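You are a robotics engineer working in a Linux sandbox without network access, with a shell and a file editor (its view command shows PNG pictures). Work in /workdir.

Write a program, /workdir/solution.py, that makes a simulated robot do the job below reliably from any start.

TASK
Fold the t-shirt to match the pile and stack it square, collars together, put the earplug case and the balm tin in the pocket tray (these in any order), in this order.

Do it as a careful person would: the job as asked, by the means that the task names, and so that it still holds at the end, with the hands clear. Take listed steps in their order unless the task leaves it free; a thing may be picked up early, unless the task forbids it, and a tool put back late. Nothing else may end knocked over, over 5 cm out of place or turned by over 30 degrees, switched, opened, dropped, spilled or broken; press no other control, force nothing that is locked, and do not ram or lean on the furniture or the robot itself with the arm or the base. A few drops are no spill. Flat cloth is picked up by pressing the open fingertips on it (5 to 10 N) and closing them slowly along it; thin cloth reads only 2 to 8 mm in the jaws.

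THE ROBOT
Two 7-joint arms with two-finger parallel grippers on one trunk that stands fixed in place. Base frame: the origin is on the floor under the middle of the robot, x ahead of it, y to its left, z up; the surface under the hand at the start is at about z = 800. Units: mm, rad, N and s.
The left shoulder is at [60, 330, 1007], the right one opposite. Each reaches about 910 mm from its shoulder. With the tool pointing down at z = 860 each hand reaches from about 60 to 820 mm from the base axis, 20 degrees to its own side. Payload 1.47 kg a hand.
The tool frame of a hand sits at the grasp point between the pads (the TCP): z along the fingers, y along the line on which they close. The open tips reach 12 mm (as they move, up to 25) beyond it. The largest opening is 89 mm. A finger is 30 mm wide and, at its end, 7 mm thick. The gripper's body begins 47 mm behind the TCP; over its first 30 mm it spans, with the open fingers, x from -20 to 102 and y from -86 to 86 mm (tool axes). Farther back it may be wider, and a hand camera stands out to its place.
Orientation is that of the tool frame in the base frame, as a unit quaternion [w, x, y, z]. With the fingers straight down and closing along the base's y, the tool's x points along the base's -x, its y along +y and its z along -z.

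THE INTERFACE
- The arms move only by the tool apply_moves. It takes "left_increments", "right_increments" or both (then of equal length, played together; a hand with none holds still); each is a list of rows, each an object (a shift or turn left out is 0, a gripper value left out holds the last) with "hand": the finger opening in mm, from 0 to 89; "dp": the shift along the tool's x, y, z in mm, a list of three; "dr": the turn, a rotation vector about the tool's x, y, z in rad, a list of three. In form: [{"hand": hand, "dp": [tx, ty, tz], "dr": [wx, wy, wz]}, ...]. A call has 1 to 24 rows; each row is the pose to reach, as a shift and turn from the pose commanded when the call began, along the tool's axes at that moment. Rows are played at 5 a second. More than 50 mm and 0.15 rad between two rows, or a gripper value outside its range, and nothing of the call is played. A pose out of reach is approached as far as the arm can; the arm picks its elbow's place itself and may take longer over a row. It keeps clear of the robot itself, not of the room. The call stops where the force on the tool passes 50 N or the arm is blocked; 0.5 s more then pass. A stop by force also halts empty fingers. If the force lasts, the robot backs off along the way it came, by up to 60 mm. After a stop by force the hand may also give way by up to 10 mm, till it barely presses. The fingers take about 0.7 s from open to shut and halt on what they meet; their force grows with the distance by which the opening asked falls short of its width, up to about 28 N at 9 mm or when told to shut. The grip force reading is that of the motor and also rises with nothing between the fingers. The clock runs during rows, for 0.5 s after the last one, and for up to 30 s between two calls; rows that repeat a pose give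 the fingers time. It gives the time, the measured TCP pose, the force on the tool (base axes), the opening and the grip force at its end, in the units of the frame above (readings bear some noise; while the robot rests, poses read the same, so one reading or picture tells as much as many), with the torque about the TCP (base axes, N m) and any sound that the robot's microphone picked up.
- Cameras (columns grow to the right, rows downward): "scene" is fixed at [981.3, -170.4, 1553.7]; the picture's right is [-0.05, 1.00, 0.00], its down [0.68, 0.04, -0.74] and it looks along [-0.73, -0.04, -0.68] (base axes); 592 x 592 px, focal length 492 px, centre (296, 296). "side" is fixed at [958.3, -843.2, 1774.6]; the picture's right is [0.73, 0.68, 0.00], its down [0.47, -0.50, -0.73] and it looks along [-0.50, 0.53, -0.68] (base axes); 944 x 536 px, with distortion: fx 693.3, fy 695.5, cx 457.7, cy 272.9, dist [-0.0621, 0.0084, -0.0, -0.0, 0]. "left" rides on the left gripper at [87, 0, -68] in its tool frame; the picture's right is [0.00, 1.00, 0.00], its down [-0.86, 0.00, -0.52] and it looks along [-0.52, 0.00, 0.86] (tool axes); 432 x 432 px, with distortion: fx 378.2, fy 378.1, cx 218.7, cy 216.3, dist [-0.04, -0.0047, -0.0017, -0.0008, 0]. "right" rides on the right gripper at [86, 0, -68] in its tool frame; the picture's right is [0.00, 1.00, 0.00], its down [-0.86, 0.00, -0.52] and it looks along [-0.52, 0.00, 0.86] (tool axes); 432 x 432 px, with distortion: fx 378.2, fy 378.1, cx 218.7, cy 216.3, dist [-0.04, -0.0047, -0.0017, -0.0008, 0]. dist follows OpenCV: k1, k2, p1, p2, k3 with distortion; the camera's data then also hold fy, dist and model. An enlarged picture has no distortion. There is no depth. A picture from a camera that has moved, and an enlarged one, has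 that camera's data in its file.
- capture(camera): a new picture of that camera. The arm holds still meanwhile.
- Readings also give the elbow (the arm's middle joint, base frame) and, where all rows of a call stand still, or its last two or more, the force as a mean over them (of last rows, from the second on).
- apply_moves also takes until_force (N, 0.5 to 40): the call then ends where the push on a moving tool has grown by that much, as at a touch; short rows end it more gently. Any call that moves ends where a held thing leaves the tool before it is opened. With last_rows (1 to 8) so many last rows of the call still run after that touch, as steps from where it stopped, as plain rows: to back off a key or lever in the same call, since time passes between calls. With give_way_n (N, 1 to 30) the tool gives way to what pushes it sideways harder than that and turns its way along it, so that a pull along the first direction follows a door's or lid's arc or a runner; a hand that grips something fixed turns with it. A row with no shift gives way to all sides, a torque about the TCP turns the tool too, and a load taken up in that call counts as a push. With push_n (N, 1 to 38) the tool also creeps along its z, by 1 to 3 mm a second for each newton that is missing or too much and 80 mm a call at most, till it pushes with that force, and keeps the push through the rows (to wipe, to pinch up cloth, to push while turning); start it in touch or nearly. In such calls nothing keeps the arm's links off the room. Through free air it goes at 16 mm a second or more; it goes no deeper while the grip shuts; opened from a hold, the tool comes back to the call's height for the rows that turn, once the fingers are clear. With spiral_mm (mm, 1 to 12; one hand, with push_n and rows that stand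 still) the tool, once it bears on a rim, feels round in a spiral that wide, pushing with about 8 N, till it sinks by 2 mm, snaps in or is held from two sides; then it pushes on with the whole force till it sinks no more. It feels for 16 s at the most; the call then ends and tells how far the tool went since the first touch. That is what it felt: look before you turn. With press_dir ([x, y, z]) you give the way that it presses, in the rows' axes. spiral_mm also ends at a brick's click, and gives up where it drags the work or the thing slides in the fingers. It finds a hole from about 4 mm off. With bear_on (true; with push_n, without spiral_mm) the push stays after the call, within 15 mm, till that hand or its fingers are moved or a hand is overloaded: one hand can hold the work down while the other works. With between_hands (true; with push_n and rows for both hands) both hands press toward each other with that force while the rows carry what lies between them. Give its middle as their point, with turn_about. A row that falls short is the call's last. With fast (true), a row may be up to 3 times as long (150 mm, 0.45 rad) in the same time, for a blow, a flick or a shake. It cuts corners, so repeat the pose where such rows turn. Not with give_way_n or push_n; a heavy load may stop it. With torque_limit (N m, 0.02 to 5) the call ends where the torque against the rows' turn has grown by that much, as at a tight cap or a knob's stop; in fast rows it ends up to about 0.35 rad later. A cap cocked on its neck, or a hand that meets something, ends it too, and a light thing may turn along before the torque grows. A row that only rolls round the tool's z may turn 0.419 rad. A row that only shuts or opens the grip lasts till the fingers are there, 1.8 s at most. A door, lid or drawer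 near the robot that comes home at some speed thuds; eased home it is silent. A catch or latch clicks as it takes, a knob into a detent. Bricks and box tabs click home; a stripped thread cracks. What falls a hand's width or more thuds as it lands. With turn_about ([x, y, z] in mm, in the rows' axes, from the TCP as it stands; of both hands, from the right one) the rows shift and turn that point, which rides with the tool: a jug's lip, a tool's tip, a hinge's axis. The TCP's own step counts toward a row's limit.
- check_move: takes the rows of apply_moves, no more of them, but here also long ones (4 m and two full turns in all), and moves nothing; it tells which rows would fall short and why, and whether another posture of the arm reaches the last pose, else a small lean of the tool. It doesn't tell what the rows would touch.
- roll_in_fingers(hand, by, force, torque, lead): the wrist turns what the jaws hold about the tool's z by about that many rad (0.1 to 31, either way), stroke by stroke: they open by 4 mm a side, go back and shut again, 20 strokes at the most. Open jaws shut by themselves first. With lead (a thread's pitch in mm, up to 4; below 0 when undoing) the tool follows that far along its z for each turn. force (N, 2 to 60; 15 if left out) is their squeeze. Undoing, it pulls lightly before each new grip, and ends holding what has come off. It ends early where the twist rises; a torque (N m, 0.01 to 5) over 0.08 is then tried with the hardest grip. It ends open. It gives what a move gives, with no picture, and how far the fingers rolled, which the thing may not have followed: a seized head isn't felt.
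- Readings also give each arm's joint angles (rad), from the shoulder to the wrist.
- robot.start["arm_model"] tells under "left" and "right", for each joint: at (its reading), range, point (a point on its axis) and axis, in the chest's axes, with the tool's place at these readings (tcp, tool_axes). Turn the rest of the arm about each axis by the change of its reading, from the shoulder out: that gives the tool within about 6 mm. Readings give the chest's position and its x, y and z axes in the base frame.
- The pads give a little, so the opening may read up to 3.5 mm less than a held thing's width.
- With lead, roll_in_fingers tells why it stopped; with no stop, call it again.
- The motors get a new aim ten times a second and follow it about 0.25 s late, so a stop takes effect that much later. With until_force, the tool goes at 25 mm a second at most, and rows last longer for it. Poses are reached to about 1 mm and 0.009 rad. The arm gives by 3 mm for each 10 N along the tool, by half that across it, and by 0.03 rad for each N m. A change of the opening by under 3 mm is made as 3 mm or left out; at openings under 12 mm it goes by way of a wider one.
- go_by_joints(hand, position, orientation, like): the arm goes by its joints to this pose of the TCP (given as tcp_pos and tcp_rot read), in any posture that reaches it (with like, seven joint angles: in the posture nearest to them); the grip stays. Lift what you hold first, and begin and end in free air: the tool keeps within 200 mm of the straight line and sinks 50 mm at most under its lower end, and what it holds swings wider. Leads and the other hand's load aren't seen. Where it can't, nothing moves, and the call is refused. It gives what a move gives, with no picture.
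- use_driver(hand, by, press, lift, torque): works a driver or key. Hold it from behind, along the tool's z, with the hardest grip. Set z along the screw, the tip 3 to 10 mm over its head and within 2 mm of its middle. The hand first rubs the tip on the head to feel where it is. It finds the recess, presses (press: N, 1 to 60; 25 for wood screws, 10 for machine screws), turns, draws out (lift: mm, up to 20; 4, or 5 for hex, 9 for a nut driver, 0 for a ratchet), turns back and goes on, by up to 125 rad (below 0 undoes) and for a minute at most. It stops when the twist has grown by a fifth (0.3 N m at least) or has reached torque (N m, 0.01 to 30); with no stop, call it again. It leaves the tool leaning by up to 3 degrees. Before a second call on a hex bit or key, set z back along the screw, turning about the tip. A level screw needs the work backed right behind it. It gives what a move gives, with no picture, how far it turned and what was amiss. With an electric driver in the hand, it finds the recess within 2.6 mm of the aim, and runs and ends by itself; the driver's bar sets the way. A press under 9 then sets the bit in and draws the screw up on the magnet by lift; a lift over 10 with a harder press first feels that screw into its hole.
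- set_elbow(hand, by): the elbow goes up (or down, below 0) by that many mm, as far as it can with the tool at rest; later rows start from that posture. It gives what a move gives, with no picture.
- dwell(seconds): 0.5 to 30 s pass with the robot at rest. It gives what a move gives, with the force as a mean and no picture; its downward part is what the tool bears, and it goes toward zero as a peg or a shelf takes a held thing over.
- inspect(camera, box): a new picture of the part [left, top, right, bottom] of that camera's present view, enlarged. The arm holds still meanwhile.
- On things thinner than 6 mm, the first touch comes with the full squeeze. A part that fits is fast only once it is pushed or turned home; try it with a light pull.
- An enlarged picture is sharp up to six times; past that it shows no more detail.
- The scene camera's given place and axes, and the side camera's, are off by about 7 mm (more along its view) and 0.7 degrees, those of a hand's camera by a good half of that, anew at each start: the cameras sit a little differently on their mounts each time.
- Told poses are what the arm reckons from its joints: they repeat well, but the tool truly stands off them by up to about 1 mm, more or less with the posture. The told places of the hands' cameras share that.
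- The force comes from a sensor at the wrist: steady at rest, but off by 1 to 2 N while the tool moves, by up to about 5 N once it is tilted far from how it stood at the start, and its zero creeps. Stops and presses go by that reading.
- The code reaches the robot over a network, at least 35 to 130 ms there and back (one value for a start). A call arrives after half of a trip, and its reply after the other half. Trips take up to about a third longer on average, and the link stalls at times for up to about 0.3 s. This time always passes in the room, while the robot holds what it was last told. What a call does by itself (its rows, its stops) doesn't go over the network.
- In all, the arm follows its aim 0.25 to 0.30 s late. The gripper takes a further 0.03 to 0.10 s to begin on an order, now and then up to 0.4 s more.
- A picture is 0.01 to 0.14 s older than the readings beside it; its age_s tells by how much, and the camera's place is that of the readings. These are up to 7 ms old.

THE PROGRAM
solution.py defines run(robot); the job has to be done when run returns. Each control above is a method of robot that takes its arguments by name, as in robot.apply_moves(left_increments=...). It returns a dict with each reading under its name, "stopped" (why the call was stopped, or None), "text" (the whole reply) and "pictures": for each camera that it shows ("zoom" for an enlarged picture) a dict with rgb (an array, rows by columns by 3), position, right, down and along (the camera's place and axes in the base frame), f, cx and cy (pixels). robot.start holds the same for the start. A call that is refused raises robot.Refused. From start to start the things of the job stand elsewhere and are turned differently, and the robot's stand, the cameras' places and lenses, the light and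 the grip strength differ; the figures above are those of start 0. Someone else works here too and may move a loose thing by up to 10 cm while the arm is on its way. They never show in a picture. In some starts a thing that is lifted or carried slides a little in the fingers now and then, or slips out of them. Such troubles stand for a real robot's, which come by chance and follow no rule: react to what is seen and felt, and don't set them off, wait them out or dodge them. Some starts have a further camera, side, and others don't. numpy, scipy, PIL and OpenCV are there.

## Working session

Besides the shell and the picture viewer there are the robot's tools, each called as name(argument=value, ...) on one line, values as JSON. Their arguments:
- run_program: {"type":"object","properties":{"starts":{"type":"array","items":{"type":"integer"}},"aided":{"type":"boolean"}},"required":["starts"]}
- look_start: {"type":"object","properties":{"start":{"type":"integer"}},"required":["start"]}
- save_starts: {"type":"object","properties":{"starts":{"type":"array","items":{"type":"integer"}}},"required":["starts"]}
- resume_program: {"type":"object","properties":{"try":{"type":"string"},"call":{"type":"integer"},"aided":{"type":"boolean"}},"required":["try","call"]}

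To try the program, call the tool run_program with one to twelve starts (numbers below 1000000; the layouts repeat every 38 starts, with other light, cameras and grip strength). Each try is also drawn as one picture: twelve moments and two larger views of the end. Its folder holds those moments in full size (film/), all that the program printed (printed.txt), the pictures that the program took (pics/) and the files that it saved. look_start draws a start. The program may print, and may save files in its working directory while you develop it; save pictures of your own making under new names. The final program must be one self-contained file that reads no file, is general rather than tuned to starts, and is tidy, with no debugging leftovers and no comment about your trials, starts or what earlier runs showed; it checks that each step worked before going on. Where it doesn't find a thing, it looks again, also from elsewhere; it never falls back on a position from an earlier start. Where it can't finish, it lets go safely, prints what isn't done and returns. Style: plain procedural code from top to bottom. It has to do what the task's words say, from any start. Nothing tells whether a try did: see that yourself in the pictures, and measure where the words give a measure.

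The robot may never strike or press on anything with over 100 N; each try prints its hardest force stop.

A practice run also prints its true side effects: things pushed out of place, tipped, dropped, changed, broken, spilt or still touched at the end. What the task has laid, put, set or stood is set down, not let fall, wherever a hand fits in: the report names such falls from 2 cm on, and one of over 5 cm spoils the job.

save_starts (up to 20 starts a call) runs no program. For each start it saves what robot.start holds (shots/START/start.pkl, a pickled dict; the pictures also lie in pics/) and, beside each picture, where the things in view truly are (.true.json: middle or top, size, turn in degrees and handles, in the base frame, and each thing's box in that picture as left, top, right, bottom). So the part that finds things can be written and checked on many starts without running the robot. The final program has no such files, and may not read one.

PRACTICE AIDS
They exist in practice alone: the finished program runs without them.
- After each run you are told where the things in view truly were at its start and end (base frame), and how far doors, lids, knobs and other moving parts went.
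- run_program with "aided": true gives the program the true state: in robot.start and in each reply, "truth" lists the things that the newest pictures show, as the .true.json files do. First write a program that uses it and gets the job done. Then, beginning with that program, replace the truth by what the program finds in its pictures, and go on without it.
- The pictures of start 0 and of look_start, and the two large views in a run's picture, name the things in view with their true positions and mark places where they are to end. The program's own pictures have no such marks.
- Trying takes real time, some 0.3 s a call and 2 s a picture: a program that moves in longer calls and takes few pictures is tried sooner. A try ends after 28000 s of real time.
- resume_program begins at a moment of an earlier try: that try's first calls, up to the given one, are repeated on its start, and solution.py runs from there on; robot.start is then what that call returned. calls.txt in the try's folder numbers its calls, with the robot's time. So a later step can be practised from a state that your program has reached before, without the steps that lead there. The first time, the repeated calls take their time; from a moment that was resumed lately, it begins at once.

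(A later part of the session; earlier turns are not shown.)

```bash
cd /workdir; ls runs | grep '^036'; ls runs/036_start380; ls runs/036_start380/pics | tail -30; cat my/pk.py; diff my/final.py solution.py && echo same; wc -l solution.py
```

```text
036_start380
036_start381
036_start382
036_start383
036_start384
036_start385
036_start386
036_start387
036_start388
036_start389
036_start390
036_start391
calls.txt
film
film.png
pics
printed.txt
solution.py
058_left.json
058_left.png
060_left.json
060_left.png
069_right.json
069_right.png
089_right.json
089_right.png
110_right.json
110_right.png
131_right.json
131_right.png
138_right.json
138_right.png
149_right.json
149_right.png
158_right.json
158_right.png
162_left.json
162_left.png
164_left.json
164_left.png
175_left.json
175_left.png
177_left.json
177_left.png
179_left.json
179_left.png
190_left.json
190_left.png
# pk.py out cols glob-tag run... : plan views in the true pile's frame with the pile's outline
import sys,glob,pickle,os,re
exec(open('/workdir/my/core.py').read())
from PIL import Image
out,cols,pat,z=sys.argv[1],int(sys.argv[2]),sys.argv[3],float(sys.argv[4]); W=float(os.environ.get('W',200)); ims=[]
for run in sys.argv[5:]:
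    fs=sorted(glob.glob(f'{run}/{pat}.pkl')); allf=sorted(glob.glob(f'{run}/p*.pkl'))
    if not fs: continue
    f=fs[int(os.environ.get('I',0))]; pile=None
    for g in allf:
        if g>f and pile and 'home' in g: break
        t=sorted([(x['centre'][2],x['centre'][:2],x['yaw']) for x in pickle.load(open(g,'rb'))['truth'] or [] if 'folded' in x['name']])
        if t and t[-1][0]>822: pile=(np.array(t[-1][1]),wrap(t[-1][2]+90))
        if g>=f and 'home' in f: break
    c=pickle.load(open(f,'rb')); res=float(os.environ.get('RES',1.05))
    s,t=np.meshgrid(np.arange(240,-240,-res),np.arange(W,-W,-res),indexing='ij')
    G=pile[0]+s[...,None]*way(pile[1])+t[...,None]*way(pile[1]+90)
    im=cv2.remap(c['rgb'],project(c,np.dstack([G,np.full_like(s,z)])).astype(np.float32),None,cv2.INTER_CUBIC)
    im=np.clip(255*(im/max(np.percentile(im,97),1))**0.8,0,255).astype(np.uint8)
    P=lambda s,t:(int((W-t)/res),int((240-s)/res))
    for a in (-1,1):
        for b in (-1,1):
            cv2.line(im,P(186*a,143*b),P(156*a,143*b),(255,0,0),1); cv2.line(im,P(186*a,143*b),P(186*a,113*b),(255,0,0),1)
        cv2.line(im,P(15,143*a),P(-15,143*a),(255,0,0),1); cv2.line(im,P(186*a,15),P(186*a,-15),(255,0,0),1)
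    cv2.putText(im,run.split('start')[1],(3,15),0,0.6,(255,255,0),2); ims.append(im)
while len(ims)%cols: ims.append(ims[0]*0)
Image.fromarray(np.vstack([np.hstack(ims[i:i+cols]) for i in range(0,len(ims),cols)])).save(out)
same
1075 solution.py
```

```bash
cd /workdir; cat solution.py
```

```text
"""Fold the t-shirt onto its pile, then put the balm tin and the earplug case in the pocket tray.

The pile stands out of the left arm's reach, so it is slid between the arms, the shirt is
folded on top of it, and the whole pile is pushed back to its place.

A place is a pair (xy, heading in degrees). For the pile and the shirt the heading points to
the collar; s runs that way from the middle and t to the left of it. Lengths are in mm.
"""
from itertools import product

import cv2
import numpy as np
from scipy.spatial.transform import Rotation, Slerp

HANDS = ('left', 'right')
TABLE = 800.0
PILE_TOP = 839.0
PILE_HALF = (186.0, 143.0)    # half the pile's length and width
SPINE = -183.0                # where the hands lay the cross fold, along the pile
CREEP = 7.0                   # how far the shirt creeps to the right on the pile as that is pushed back
DRILL = 430.0                 # how far behind the bench's near edge the drill's bit ends
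REACH = 628.0                 # how far from its shoulder a wrist is let go
S = {}                        # the robot, its latest readings, the commanded poses, what was seen


class Trouble(Exception):
    """A step did not work out."""


# ---------------------------------------------------------------- geometry

def way(deg):
    return np.array([np.cos(np.radians(deg)), np.sin(np.radians(deg))])


def heading(v):
    return np.degrees(np.arctan2(v[1], v[0]))


def wrap(deg):
    return (deg + 180) % 360 - 180


def on(place, s, t):
    """The point s ahead of a place and t to its left."""
    return place[0] + s * way(place[1]) + t * way(place[1] + 90)


def within(place, xy):
    """The s and t of points, seen from a place."""
    return (xy - place[0]) @ np.array([way(place[1]), way(place[1] + 90)]).T


def at(xy, z):
    return np.array([xy[0], xy[1], z], float)


def spin(axis, deg):
    axis = np.asarray(axis, float)
    return cv2.Rodrigues(axis / np.linalg.norm(axis) * np.radians(deg))[0]


def tool(yaw, pitch=0.0):
    """Fingers down with the camera on the side `yaw`; `pitch` leans them toward that side."""
    return spin([0, 0, 1], yaw) @ spin([0, 1, 0], -pitch) @ np.diag([1.0, -1.0, -1.0])


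def trail(motion, deg):
    """The tilt that makes the fingers trail behind a hand going the way `motion`."""
    return spin(at(way(motion + 90), 0), deg)


def angle_between(A, B):
    return Rotation.from_matrix(A.T @ B).magnitude()


def tip(opening):
    """How far the fingertips stand beyond the TCP."""
    return np.sqrt(55 ** 2 - (opening / 2 - 9) ** 2) - 30


def fingers_on(xy, z, R, opening):
    """The pose in which the open fingertips touch the height z at xy."""
    return at(xy, z + 15 * abs(R[2, 0]) + (opening / 2 + 7) * abs(R[2, 1])) - R[:, 2] * tip(opening), R


def holding(xy, z, R):
    """The pose in which pinched cloth leaves the jaws at xy and z."""
    return at(xy, z) - 18 * R[:, 2], R


# ---------------------------------------------------------------- the arms

def load_arms(start):
    C, c = np.array(start['chest axes']).T, np.array(start['chest position'])
    S['arm'] = {}
    for h, m in start['arm_model'].items():
        axes = np.array(m['axis']) @ C.T
        S['arm'][h] = dict(q=np.array(m['at']), limits=np.array(m['range']),
                           points=np.array(m['point']) @ C.T + c,
                           axes=axes / np.linalg.norm(axes, axis=1)[:, None],
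                           p=C @ m['tcp'] + c, R=C @ np.array(m['tool_axes']).T)


def shoulder(h):
    return np.array([60.0, 330.0 if h == 'left' else -330.0, 1007.0])


def from_shoulder(h, xy):
    return xy - shoulder(h)[:2]


def forward(h, q):
    """The tool's pose and the joints' points and axes at the joint angles q."""
    m, R, t, points, axes = S['arm'][h], np.eye(3), np.zeros(3), [], []
    for i in range(7):
        points.append(R @ m['points'][i] + t)
        axes.append(R @ m['axes'][i])
        turn = cv2.Rodrigues(m['axes'][i] * (q[i] - m['q'][i]))[0]
        t, R = t + R @ (m['points'][i] - turn @ m['points'][i]), R @ turn
    return R @ m['p'] + t, R @ m['R'], np.array(points), np.array(axes)


def plain_posture(h, p, R, out):
    """Joint angles for a pose, with the wrist unwound and the elbow up or swung out by `out` rad."""
    limits, found = S['arm'][h]['limits'], []
    azimuth = np.radians(heading(p - 247 * R[:, 2] - shoulder(h))) * (-1 if h == 'left' else 1)
    for roll in (0, -2, 2):
        rest = np.array([azimuth - out, 0.2 + 0.4 * abs(out), out, 1.4, 0, 1.5, roll])
        q = rest.copy()
        for k in range(60):
            pq, Rq, points, axes = forward(h, q)
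            error = np.r_[(p - pq) / 300, Rotation.from_matrix(R @ Rq.T).as_rotvec()]
            J = np.r_[np.cross(axes, pq - points).T / 300, axes.T]
            inverse = J.T @ np.linalg.inv(J @ J.T + 2e-3 * np.eye(6))
            dq = inverse @ error + (0.3 * (np.eye(7) - inverse @ J) @ (rest - q) if k < 45 else 0)
            q = np.clip(q + dq * min(1, 0.4 / (np.abs(dq).max() + 1e-9)), limits[:, 0] + 0.05, limits[:, 1] - 0.05)
        found.append((1000 * np.abs(error).max() + 0.2 * abs(q[6]) + abs(q[2] - out) + abs(q[4]), q.tolist()))
    return min(found)[1]


def stretch(h, p, R):
    """Distance of the wrist from the shoulder that a pose needs."""
    w = np.asarray(p) - 247 * R[:, 2] - shoulder(h)
    along = w @ R[:, 2]
    return np.hypot(along, np.sqrt(max(w @ w - along ** 2, 0)) - 76)


def lean(h, p, R):
    """R, leaned outward by as much as it takes to reach p."""
    if stretch(h, p, R) <= REACH:
        return R
    out = np.asarray(p) - shoulder(h)
    axis = np.cross(R[:, 2], out)
    low, high = 0.0, max(np.degrees(np.arccos(R[:, 2] @ out / np.linalg.norm(out))) - 17, 0.0)
    for _ in range(10):
        mid = (low + high) / 2
        low, high = (low, mid) if stretch(h, p, spin(axis, mid) @ R) <= REACH else (mid, high)
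    return spin(axis, high) @ R


def note(reply, resync=False):
    """Keep a reply's readings; follow them where the arm is not where it was sent."""
    S['now'] = reply
    for h in HANDS:
        p, q = np.array(reply[h + '_tcp_pos'], float), reply[h + '_tcp_rot']
        R = Rotation.from_quat([q[1], q[2], q[3], q[0]]).as_matrix()
        if resync or np.linalg.norm(S[h][0] - p) > 9 or angle_between(S[h][1], R) > 0.06:
            S[h] = (p, R)
    return reply


def gap(h):
    return S['now'][h + '_finger_gap']


def between(a, b, t):
    return a[0] + (b[0] - a[0]) * t, Slerp([0, 1], Rotation.from_matrix([a[1], b[1]]))(t).as_matrix()


def rows_needed(a, b, step, turn):
    return max(1, int(np.ceil(max(np.linalg.norm(b[0] - a[0]) / step, angle_between(a[1], b[1]) / turn))))


def play(paths, **options):
    """Send paths (hand: list of (position, rotation, opening)), adding rows where a step is too long."""
    count, k = len(next(iter(paths.values()))), 0
    while k < count:
        rows, last = {h: [] for h in paths}, {h: S[h] for h in paths}
        for _ in range(24):
            n = max(rows_needed(last[h], paths[h][k], 49, 0.147) for h in paths)
            for h, path in paths.items():
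                last[h] = between(last[h], path[k], 1 / n)
                row = {'dp': (S[h][1].T @ (last[h][0] - S[h][0])).tolist(),
                       'dr': Rotation.from_matrix(S[h][1].T @ last[h][1]).as_rotvec().tolist()}
                if path[k][2] is not None:
                    row['hand'] = float(path[k][2])
                rows[h].append(row)
            k += n == 1
            if k == count:
                break
        reply = S['robot'].apply_moves(**{h + '_increments': rows[h] for h in paths}, **options)
        S.update(last)
        note(reply, bool(reply['stopped']) or 'push_n' in options)
        if reply['stopped']:
            return reply['stopped']
        if 'push_n' not in options and any(np.linalg.norm(S[h][0] - last[h][0]) > 25 for h in paths):
            return 'a pose is out of reach'
    return None


def route(step=45, **hands):
    """Paths through waypoints (position, rotation[, opening]); None keeps what was there."""
    hands = {h: w if isinstance(w, list) else [w] for h, w in hands.items()}
    here, paths = {h: S[h] for h in hands}, {h: [] for h in hands}
    for k in range(max(map(len, hands.values()))):
        goal = {}
        for h, waypoints in hands.items():
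            p, R, opening = (*waypoints[min(k, len(waypoints) - 1)], None)[:3]
            p = here[h][0] if p is None else np.array(p, float)
            goal[h] = (p, lean(h, p, here[h][1] if R is None else R), opening)
        n = max(rows_needed(here[h], goal[h], step, 0.135) for h in hands)
        for h in hands:
            for i in range(n):
                p, R = between(here[h], goal[h], (i + 1) / n)
                paths[h].append((p, lean(h, p, R), goal[h][2]))
            here[h] = goal[h]
    return paths


def eased(paths):
    """The paths averaged over a second, which is how long hanging cloth takes to swing to and fro."""
    out = {}
    for h, path in paths.items():
        path = [(*S[h], None)] * 4 + path + path[-1:] * 4
        points = [np.mean([row[0] for row in path[k - 2:k + 3]], axis=0) for k in range(2, len(path) - 2)]
        out[h] = [(p, lean(h, p, row[1]), row[2]) for p, row in zip(points, path[2:])]
    return out


def move(step=45, **hands):
    """A move of empty hands; one that is cut short, other than by force, is taken up once more."""
    paths = route(step, **hands)
    stopped = play(paths)
    if stopped and 'force' not in stopped:
        play(route(step, **{h: path[-1] for h, path in paths.items()}))


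def carry(step=45, ease=False, **hands):
    """A move that has to run to its end."""
    paths = route(step, **hands)
    stopped = play(eased(paths) if ease else paths)
    if stopped:
        raise Trouble(stopped)


def swing_to(h, p, R, out=0.0):
    """Go to a pose by the joints, into a known posture."""
    p = np.array(p, float)
    R = lean(h, p, R)
    x, y, z, w = Rotation.from_matrix(R).as_quat()
    for _ in range(2):
        try:
            note(S['robot'].go_by_joints(hand=h, position=p.tolist(), orientation=[w, x, y, z],
                                         like=plain_posture(h, p, R, out)), True)
            return
        except S['robot'].Refused:
            move(**{h: (p, None)})
    move(**{h: (p, R)})


def closing(pose, opening):
    """Rows that shut the jaws slowly while the fingertips stay at their depth."""
    p, R = pose
    gaps = list(np.linspace(opening, 0, 5)[1:]) + [0, 0]
    return [(p - R[:, 2] * (tip(g) - tip(opening)) + R[:, 0] * 0.6 * (-1) ** k, R, g) for k, g in enumerate(gaps)]


def has_cloth(h):
    return 1.0 <= gap(h) < 25


def tighten(*hands):
    """Jaws that have halted on bulky cloth hardly squeeze it once it gives: ease them and shut them anew."""
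    for more in (-2, 1.2, 2):
        weak = [h for h in hands if S['now'][h + '_grip_force'] < 12]
        if weak:
            play({h: [(*S[h], max(gap(h) + more, 3)), (*S[h], 0)] for h in weak})


def pinch(press=8, elbow=0.7, **spots):
    """Pinch up flat cloth; spots are hand=(xy, height of the cloth, yaw, least pitch, opening)."""
    poses = {}
    for h, (xy, z, yaw, least, opening) in sorted(spots.items(), reverse=True):
        for pitch in range(least, 62, 2):
            poses[h] = fingers_on(xy, z, tool(yaw, pitch), opening)
            if stretch(h, *poses[h]) <= REACH:
                break
        if len(spots) == 2:
            aside, out = ([0, 140], 0.7) if h == 'left' else ([-20, -100], elbow)
            swing_to(h, at(xy + aside, 1080), poses[h][1], out)
    for _ in range(3):
        carry(**{h: [(p + [0, 0, 55], R, spots[h][4]), (p + [0, 0, 22], R)] for h, (p, R) in poses.items()})
        free = {h: S['now'][h + '_force'][2] for h in poses}
        carry(12, **poses)
        for _ in range(4):
            missing = {h: press - (S['now'][h + '_force'][2] - free[h]) for h in poses}
            poses = {h: (p - [0, 0, np.clip(0.35 * missing[h], -6, 3)], R) for h, (p, R) in poses.items()}
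            if max(missing.values()) < press - 2.5:
                break
            carry(**poses)
        play({h: [(*poses[h], None)] + closing(poses[h], spots[h][4]) for h in poses})
        tighten(*poses)
        poses = {h: pose for h, pose in poses.items() if not has_cloth(h)}
        if not poses:
            return
    raise Trouble('the fingers get no cloth')


def let_go(*hands, opening=45, back=70):
    """Open the jaws and draw the fingers off the cloth."""
    paths = {}
    for h in hands:
        p, R = S[h]
        points = [p + [0, 0, 1 + k] for k in range(3)]
        points += [p - R[:, 2] * back * t + [0, 0, 3 + 20 * t] for t in (0.25, 0.6, 1)]
        paths[h] = [(q, lean(h, q, R), opening) for q in points]
    play(paths)


# ---------------------------------------------------------------- pictures

CELL = 2.0
GRID = np.stack(np.meshgrid(np.arange(50, 1150, CELL), np.arange(-1200, 450, CELL), indexing='ij'), -1)


def photo(h):
    cam = dict(S['robot'].capture(camera=h)['pictures'][h])
    cam.update({key: np.asarray(cam[key], float) for key in ('position', 'right', 'down', 'along')})
    cam['cx'], cam['cy'] = np.array([cam['cx'], cam['cy']]) + S['skew'][h]
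    return cam


def project(cam, points):
    d = np.asarray(points, float) - cam['position']
    depth = np.maximum(d @ cam['along'], 1e-3)
    x, y = d @ cam['right'] / depth, d @ cam['down'] / depth
    if cam.get('dist') is not None:
        k1, k2, p1, p2, k3 = cam['dist']
        r = np.minimum(x * x + y * y, 1.5)
        s = 1 + r * (k1 + r * (k2 + r * k3))
        x, y = x * s + 2 * p1 * x * y + p2 * (r + 2 * x * x), y * s + p1 * (r + 2 * y * y) + 2 * p2 * x * y
    return np.stack([cam['f'] * x + cam['cx'] - 0.5, cam.get('fy', cam['f']) * y + cam['cy'] - 0.5], -1)


def ray(cam, pixel):
    K = np.array([[cam['f'], 0, cam['cx'] - 0.5], [0, cam.get('fy', cam['f']), cam['cy'] - 0.5], [0, 0, 1]])
    dist = np.array(cam['dist'] if cam.get('dist') is not None else [0.0] * 5, float)
    x, y = cv2.undistortPoints(np.asarray(pixel, float).reshape(1, 1, 2), K, dist).ravel()
    return x * cam['right'] + y * cam['down'] + cam['along']


def ground(cam, pixel, z):
    d = ray(cam, pixel)
    return (cam['position'] + d * (z - cam['position'][2]) / d[2])[:2]


def triangulate(cams, pixels):
    """The point that the pixels show, and by how many pixels they disagree."""
    A, b = np.zeros((3, 3)), np.zeros(3)
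    for cam, pixel in zip(cams, pixels):
        d = ray(cam, pixel)
        across = np.eye(3) - np.outer(d, d) / (d @ d)
        A, b = A + across, b + across @ cam['position']
    point = np.linalg.lstsq(A, b, rcond=None)[0]
    return point, max(np.linalg.norm(project(cam, point) - pixel) for cam, pixel in zip(cams, pixels))


def blue(rgb):
    """The mask of the shirts' colour."""
    r, g, b = np.moveaxis(cv2.blur(rgb, (3, 3)).astype(np.float32), -1, 0)
    mask = ((b - r > 0.06 * (b + r) + 2) & (b > g)).astype(np.uint8)
< truncated lines 383-779 >
...60, 215)
    for height in (470, 470, 600, 470, 600, 470):
        middle = see_heap(look_down(near, height, 30), pile, near)
        if middle is None:
            continue
        moved, near = np.linalg.norm(middle - near), middle
        if moved > 60:
            continue
        grasp = (at(middle, TABLE + 90), tool(90))
        carry(right=(at(middle, 1010), tool(90), 60))
        play({'right': route(right=grasp)['right'] + closing(grasp, 60)})
        if has_cloth('right'):
            carry(ease=True, right=[(at(middle, 1050), None), (at(middle, 1290), tool(28)),
                                    ([430, -540, 1350], tool(28))])
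            return
        move(right=(at(middle, 1010), None, 60))
    raise Trouble('the crumpled shirt cannot be picked up')


def hanging_corners(cam):
    """The pixels where cloth that hangs into a picture from above has a low corner."""
    corners = []
    for outline in cv2.findContours(blue(cam['rgb']) & unhidden(cam), cv2.RETR_EXTERNAL, cv2.CHAIN_APPROX_NONE)[0]:
        pixels = outline[:, 0]
        if (pixels[:, 1] < 5).sum() >= 30:
            low = pixels @ [0.4, 1]
            around = np.max([np.roll(low, k) for k in range(-12, 13)], axis=0)
            corners += list(pixels[(low >= around) & (pixels[:, 1] > 10)])
    return corners


def first_cuff():
    """Take the cuff that hangs toward the left hand out of the air."""
    grip = np.array([430.0, -400, 1350])
    expected, level, R = grip + [-15, 70, -395], tool(-80, 87), tool(-80, 75)
    swing_to('left', [420, 60, 1080], tool(-80, 70), 0.5)
    carry(left=(expected + [0, 265, 65], level, 89))
    carry(ease=True, right=(grip, tool(28)))
    for distance in (135, 135, 170, 135):
        cams = []
        for aside in (-45, 45):
            move(left=(expected - distance * level[:, 2] + [aside, 5, -10], level, 89))
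            cams.append(photo('left'))
        points = [triangulate(cams, pair) for pair in product(*map(hanging_corners, cams))]
        points = [p for p, doubt in points if doubt < 4 and np.linalg.norm(p - expected) < 65]
        if not points:
            continue
        cuff = min(points, key=lambda p: p[2] + np.linalg.norm(p - expected) / 2) + [24, 2, 22]
        play({'left': route(30, left=[(cuff - 80 * R[:, 2], R), (cuff, R)])['left'] + closing((cuff, R), 89)})
        tighten('left')
        if has_cloth('left'):
            return
    raise Trouble('no cuff can be taken')


def second_cuff(pile):
    """Trail the shirt out to the right of the pile and pinch up the other cuff, which then lies farthest out."""
    def over(x, y, z):
        return at(pile[0] + [x, y], z)
    carry(left=[(S['left'][0] + [0, 110, 150], None), (over(-170, 0, 1230), tool(-80, 70)),
                (over(-55, 125, 1150), tool(-80, 60)), (over(60, 250, 1110), tool(-80, 50))],
          right=[(None, None), (over(-140, -350, 1225), tool(-20)),
                 (over(25, -192, 1030), tool(-20)), (over(190, -35, 915), tool(-20))])
    let_go('right', opening=70, back=90)
    for offset, height in (([-30, -250], 450), ([0, -300], 560), ([-80, -200], 560)):
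        cloth = GRID[plan_view(look_down(pile[0] + offset, height, 0), TABLE + 4)[1] == 1]
        sleeve = cloth[(within(pile, cloth)[:, 1] < -205) & (np.linalg.norm(cloth - pile[0] - [0, -280], axis=1) < 220)]
        if len(sleeve) > 100:
            corner = sleeve[np.argmax(sleeve @ way(-100))]
            inward = heading(cloth[np.linalg.norm(cloth - corner, axis=1) < 50].mean(0) - corner)
            pinch(right=(corner + 24 * way(inward), TABLE + 3, np.clip(inward, 20, 110), 0, 60))
            return
    raise Trouble('the second cuff is not in sight')


def span():
    """Half the distance between the two pinches."""
    left, right = (S[h][0] + 18 * S[h][1][:, 2] for h in HANDS)
    return np.linalg.norm(left - right) / 2


def lay_by_cuffs(pile):
    """Stretch the shirt between the hands and draw it over the pile; gives the middle between the cuffs."""
    aside = -80
    end = np.clip(S['bench'][0] + DRILL - 100 - on(pile, 0, 273)[0], 60, 130)
    start = max(end - 480, (215 - on(pile, 0, aside + 300)[0]) / way(pile[1])[0])

    def hands(*stops):
        return {h: [(at(on(pile, s, aside + side * half), z), tool(pile[1] + yaw, pitches[HANDS.index(h)]))
                    for s, z, half, *pitches in stops] for h, side, yaw in (('left', 1, -90), ('right', -1, 75))}
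    high = hands((start + 120, 1350, 280, 50, 40))
    carry(left=[(None, None)] + high['left'], right=[(S['right'][0] + [0, 0, 120], None)] + high['right'])
    carry(20, **hands((start + 120, 1350, 315, 50, 40)))
    play(route(6, **hands((start + 120, 1350, 370, 50, 40))), until_force=3)
    half = np.linalg.norm(S['left'][0] - S['right'][0]) / 2 - 6
    if half < 325 or not all(map(has_cloth, HANDS)):
        raise Trouble('the hands do not hold the two cuffs')
    carry(**hands((start, 1340, half, 50, 40), (start, min(1330, PILE_TOP + 0.93 * (end - start)), half, 50, 40),
                  (end - 120, 965, half, 60, 15), (end, 895, half, 60, 5)))
    let_go('left', 'right')
    move(left=[(S['left'][0] + [-60, 60, 30], None), ([380, 300, 1120], tool(-30, 15), 89)],
         right=[(S['right'][0] + [-30, 0, 80], None), (at(on(pile, 50, -150), 1250), tool(20, 30), 89)])
    return on(pile, end, aside), pile[1]


# ---------------------------------------------------------------- folding

def measure_flat(pile, cuffs):
    """The ends of the line across the spread shirt along which it is folded in half.

    The shirt lies face up, with its shoulders turned back along the line between the cuffs.
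    """
    for back, height in ((-130, 640), (-170, 680), (-90, 680)):
        cam = look_down(on(cuffs, back, 0), height, pile[1])
        on_bench, on_pile = plan_view(cam, TABLE + 3)[1], plan_view(cam, PILE_TOP)[1]
        left = edge(on_pile, on(cuffs, -190, 0), pile[1] + 90, (-70, 70), 120, 330)
        right = edge(on_bench, on(cuffs, -190, 0), pile[1] - 90, (-70, 70), 120, 330)
        if not left or not right:
            continue
        angle = (left[1] + right[1]) / 2
        side = (right[0], angle)
        width = within(side, left[0])[1]
        middle = (on(side, within(side, cuffs[0])[0], width / 2), angle)
        shoulders = rim(on_bench, middle[0], angle, np.linspace(-150, -80, 8), -80, 150)
        if abs(width - 460) < 45 and abs(left[1] - right[1] - 180) < 20 and np.isfinite(shoulders).any():
            line = (on(middle, np.nanmedian(shoulders) - 187, 0), angle)
            steps = np.arange(-30, 130.0)
            outline = rim(on_bench, line[0], angle - 90, steps, 150, 340)
            armpit = steps[np.argmin((outline < np.nanmedian(outline[:60]) + 14) | (steps < 50))]
            if abs(armpit - 84) < 30:
                line = (on(line, 0.7 * (armpit - 84), 0), angle)
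            return meet(left, line), meet(right, line)
    raise Trouble('the shirt does not lie flat')


def clear_view(pile):
    move(left=[(S['left'][0] + [20, 20, 70], None), ([400, 160, 1080], tool(-60, 20), 89)],
         right=[(S['right'][0] + [0, 0, 70], None), (at(on(pile, 60, -100), 1150), None)])
    swing_to('right', at(on(pile, -30, -40), 1230), tool(0, 30))


# The hands' way in the cross fold, which sets hem and collar down and then trails them: s from the fold, z, tilt.
LAYING = ((372, 1225, 0), (372, 1137, 0), (350, 1105, 0), (262, 1090, 4), (200, 1040, 7), (60, 905, 15), (2, 852, 15))


def cross_fold(pile, left, right):
    """Lift the shirt by the line between left and right and lay it down double, its chest on top.

    It is laid off to the right, so that the line of its left side fold comes to lie well on the pile.
    """
    line = ((left + right) / 2, heading(left - right) - 90)
    inset = max(33, within(pile, left)[1] - 126)
    flat, half = np.linalg.norm(left - right) / 2 - inset, 238 - inset
    pinch(left=(on(line, 0, flat), PILE_TOP + 3, line[1] - 90, 15, 60),
          right=(on(line, 0, -flat), TABLE + 3, line[1] - 90, 0, 60))
    spine = (on(pile, SPINE, -66), pile[1])

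    def hands(*stops):
        return {h: [holding(on(place, s, side * t), z, trail(place[1] + 180, tilt) @ tool(place[1] - 90, pitch))
                    for place, s, t, z, tilt in stops] for h, side, pitch in (('left', 1, 15), ('right', -1, 0))}
    carry(ease=True, **hands((line, 0, flat + 3, 920, 0), (line, 40, half - 4, 1120, 0),
                             (spine, 330, half - 4, 1235, 0)))
    play(route(3, **hands((spine, 330, half + 20, 1235, 0))), until_force=2)
    if not all(map(has_cloth, HANDS)):
        raise Trouble('the shirt has left the fingers')
    half = span() - 6
    carry(**hands(*[(spine, s, half, z, tilt) for s, z, tilt in LAYING]))
    let_go('left', 'right')
    clear_view(pile)
    shirt = see_shirt('right', pile[0], PILE_TOP + 4, 620, 0)
    back = within(shirt, spine[0])[0]
    if abs(back + 175) > 40 or abs(shirt[1] - pile[1]) > 15:
        raise Trouble('the shirt is not folded in half')
    return shirt, back


# The hands' way in the side folds: up, down to the right, and back. At each stop the left and the right hand
# have a t on the pile (None: over the pinch), a height above the pile, and a tilt about the fold line.
STROKES = ([((None, 70, 25), (None, 70, 0)), ((None, 304, 55), (None, 296, -20)),
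            ((195, 434, 55), (140, 426, -40)), ((195, 520, 55), (140, 512, -40))],
           [((135, 440, 55), (80, 432, -40)), ((55, 384, 55), (0, 376, -40)),
            ((-118, 333, 55), (-162, 320, -40)), ((-160, 287, 55), (-212, 279, -40))],
           [((-105, 259, 55), (-135, 251, -40)), ((-25, 168, 44), (-35, 168, -20)),
            ((70, 72, 40), (56, 72, 0)), ((125, 25, 35), (111, 25, 4))])


def side_folds(pile, shirt, back):
    """Fold both sides under in one go; `back` is where the cross fold lies along the shirt.

    Both layers are pinched at the two ends of the left fold line and lifted till the shirt hangs free.
    Going down to the right at a shallow slope, the hands trail its right side flat over the pile. Coming
    back, they lay the middle over that, and the left side, which hangs under the fingers, is tucked in.
    """
    near, far = back + 24, min(444 + 2 * back, back + 279)
    spots = {'left': on(shirt, near, 154), 'right': on(shirt, far, 128)}
    pinch(9, 0.9, left=(spots['left'], PILE_TOP + 5, shirt[1], 8, 66),
          right=(spots['right'], PILE_TOP + 5, shirt[1], 0, 80))
    upright = {h: spin([0, 0, 1], pile[1] - shirt[1]) @ S[h][1] for h in HANDS}
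    apart, end = np.linalg.norm(spots['left'] - spots['right']) + 1, far - back / 2 - 79

    def tilted(h, s, t, height, tilt):
        return holding(on(pile, s, t), PILE_TOP + height, trail(pile[1] + 90, tilt) @ upright[h])

    def pose(h, s, t, height, tilt):
        """To get there the hand first tilts more, which doesn't twist the cloth, then leans, then stops short."""
        def cost(more):
            return abs(more - tilt) + 4 * max(stretch(h, *tilted(h, s, t, height, more)) - REACH + 3, 0)
        best = min(range(tilt, 92) if h == 'left' else range(-85, tilt + 1), key=cost)
        p, R = holding(on(pile, s, t), PILE_TOP + height, lean(h, *tilted(h, s, t, height, best)))
        return pose(h, s, t + 3, height, tilt) if t < -90 and stretch(h, p, R) > REACH else (p, R)

    def hands(stops):
        poses = {h: [] for h in HANDS}
        for stop in stops:
            left, right = ((within(pile, spots[h])[1] if t is None else t, *rest) for h, (t, *rest) in zip(HANDS, stop))
            poses['left'].append(pose('left', end - np.sqrt(apart ** 2 - (left[0] - right[0]) ** 2), *left))
            poses['right'].append(pose('right', end, *right))
        return poses
    lift, lay, fold = map(hands, STROKES)
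    carry(32, True, **lift)
    if not all(map(has_cloth, HANDS)):
        raise Trouble('the shirt has left the fingers')
    carry(30, True, **lay)
    carry(30, True, **fold)
    let_go('left', 'right', opening=35)
    clear_view(pile)
    return see_shirt('right', pile[0], PILE_TOP + 14, 480, 0)


def pat(pile):
    """Press down the near right corner, where the folded layers tend to stand up."""
    p, R = fingers_on(on(pile, -125, -115), PILE_TOP, tool(pile[1] + 90), 89)
    move(right=[(p + [0, 0, 170], R, 89), (p + [0, 0, 70], R)])
    play(route(6, right=(p, R)), until_force=8)
    move(right=(p + [0, 0, 150], None))


def is_square(pile, shirt):
    """Whether the shirt lies centred on the pile with nothing of it standing out.

    More is let pass on the right, where the pile's lowest shirt trails until it is pushed back.
    """
    cloth = plan_view(look_down(on(pile, -25, -20), 580, pile[1] + 37, behind=200), PILE_TOP + 12)[1]
    length, width = PILE_HALF
    sides = ((0, width, length + 15), (90, length, width + 20), (180, width, length + 20), (-90, length, width + 60))
    for side, half, most in sides:
        if np.any(rim(cloth, pile[0], pile[1] + side, np.arange(-half, half, 5), 80, 300) > most):
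            return False
    return np.linalg.norm(shirt[0] - on(pile, 8, 0)) < 25 and abs(shirt[1] - pile[1]) < 10


# ---------------------------------------------------------------- the job

def give_up():
    """Lay down on the bench whatever the hands hold, and raise them."""
    low = {}
    for h in HANDS:
        p, R = S[h]
        if has_cloth(h) and p[2] > 900:
            x = np.clip(p[0], S['bench'][0] + 150, S['bench'][0] + DRILL - 120)
            low[h] = [([x, p[1], p[2]], R), ([x, p[1], 900], tool(heading(R[:2, 0] + R[:2, 2]), 30))]
    if low:
        move(30, **low)
    move(**{h: [(None, None, min(gap(h) + 25, 89))] * 3 + [(at(S[h][0], max(S[h][0][2], 1000)), None)] for h in HANDS})


def run(robot):
    S.update(robot=robot, skew={h: np.zeros(2) for h in HANDS})
    note(robot.start, True)
    load_arms(robot.start)
    undone = ['the t-shirt folded and stacked square', 'the pile back in its place',
              'the balm tin in the tray', 'the earplug case in the tray']
    try:
        home = survey()
        goal = work_place(home)
        pile = fetch(home, goal)
        take_heap(pile)
        pile = place_pile(pile, goal)
        first_cuff()
        second_cuff(pile)
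        cuffs = lay_by_cuffs(pile)
        shirt, back = cross_fold(pile, *measure_flat(pile, cuffs))
        aim = (on(pile, 0, CREEP), pile[1])
        shirt = side_folds(aim, shirt, back)
        pat(aim)
        if is_square(aim, shirt):
            undone.remove('the t-shirt folded and stacked square')
        push_home(pile, shirt, home)
        undone.remove('the pile back in its place')
        put_away('tin', 'case')
        undone.remove('the balm tin in the tray')
        put_away('case', 'tin')
        undone.remove('the earplug case in the tray')
    except (Trouble, robot.Refused) as trouble:
        print('Stopped:', trouble)
        give_up()
    print('Not done: ' + ', '.join(undone) if undone else 'All done.')
```

```bash
cd /workdir; for r in runs/036_start*; do echo $r $(ls $r/pics | grep 'right.png' | tr '\n' ' '); done; cat runs/036_start380/pics/158_right.json; cat runs/036_start380/printed.txt; ls runs/036_start380/film
```

```text
runs/036_start380 000_right.png 016_right.png 020_right.png 024_right.png 026_right.png 034_right.png 036_right.png 069_right.png 089_right.png 110_right.png 131_right.png 138_right.png 149_right.png 158_right.png
runs/036_start381 000_right.png 021_right.png 025_right.png 029_right.png 031_right.png 040_right.png 042_right.png 076_right.png 094_right.png 113_right.png 135_right.png 142_right.png 152_right.png 162_right.png
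runs/036_start382 000_right.png 016_right.png 020_right.png 024_right.png 026_right.png 035_right.png 038_right.png 071_right.png 089_right.png 111_right.png 131_right.png 138_right.png 149_right.png 158_right.png
runs/036_start383 000_right.png 016_right.png 020_right.png 024_right.png 026_right.png 034_right.png 037_right.png 064_right.png 083_right.png 103_right.png 122_right.png 129_right.png 139_right.png 149_right.png
runs/036_start384 000_right.png 016_right.png 020_right.png 024_right.png 026_right.png 035_right.png 038_right.png 074_right.png 093_right.png 110_right.png 128_right.png 134_right.png 145_right.png 154_right.png
runs/036_start385 000_right.png 016_right.png 020_right.png 024_right.png 026_right.png 035_right.png 038_right.png 070_right.png 090_right.png 111_right.png 131_right.png 137_right.png 147_right.png 157_right.png
runs/036_start386 000_right.png 021_right.png 025_right.png 029_right.png 032_right.png 041_right.png 044_right.png 075_right.png 093_right.png 114_right.png 133_right.png 140_right.png 150_right.png 159_right.png
runs/036_start387 000_right.png 021_right.png 025_right.png 029_right.png 031_right.png 040_right.png 043_right.png 078_right.png 095_right.png 115_right.png 137_right.png 144_right.png 154_right.png 163_right.png
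runs/036_start388 000_right.png 016_right.png 020_right.png 024_right.png 027_right.png 035_right.png 038_right.png 040_right.png 082_right.png 098_right.png 116_right.png 135_right.png 142_right.png 153_right.png 162_right.png
runs/036_start389 000_right.png 019_right.png 023_right.png 027_right.png 029_right.png 038_right.png 040_right.png 074_right.png 091_right.png 112_right.png 133_right.png 139_right.png 149_right.png 158_right.png
runs/036_start390 000_right.png 021_right.png 025_right.png 029_right.png 031_right.png 040_right.png 043_right.png 076_right.png 094_right.png 114_right.png 136_right.png 143_right.png 153_right.png 162_right.png
runs/036_start391 000_right.png 020_right.png 024_right.png 028_right.png 030_right.png 040_right.png 043_right.png 078_right.png 094_right.png 114_right.png 133_right.png 140_right.png 151_right.png 160_right.png
{"position": [474.9, -743.7, 1279.0], "right": [-0.7049, -0.7093, -0.0017], "down": [-0.7093, 0.7049, 0.0036], "along": [-0.0014, 0.0037, -1.0], "f": 378.2, "cx": 218.7, "cy": 216.3, "fy": 378.1, "dist": [-0.04, -0.0047, -0.0017, -0.0008, 0], "model": "radial", "age_s": 0.045}All done.
00_0s.png
01_21s.png
02_41s.png
03_62s.png
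04_80s.png
05_102s.png
06_123s.png
07_152s.png
08_184s.png
09_221s.png
10_266s.png
11_307s.png
```

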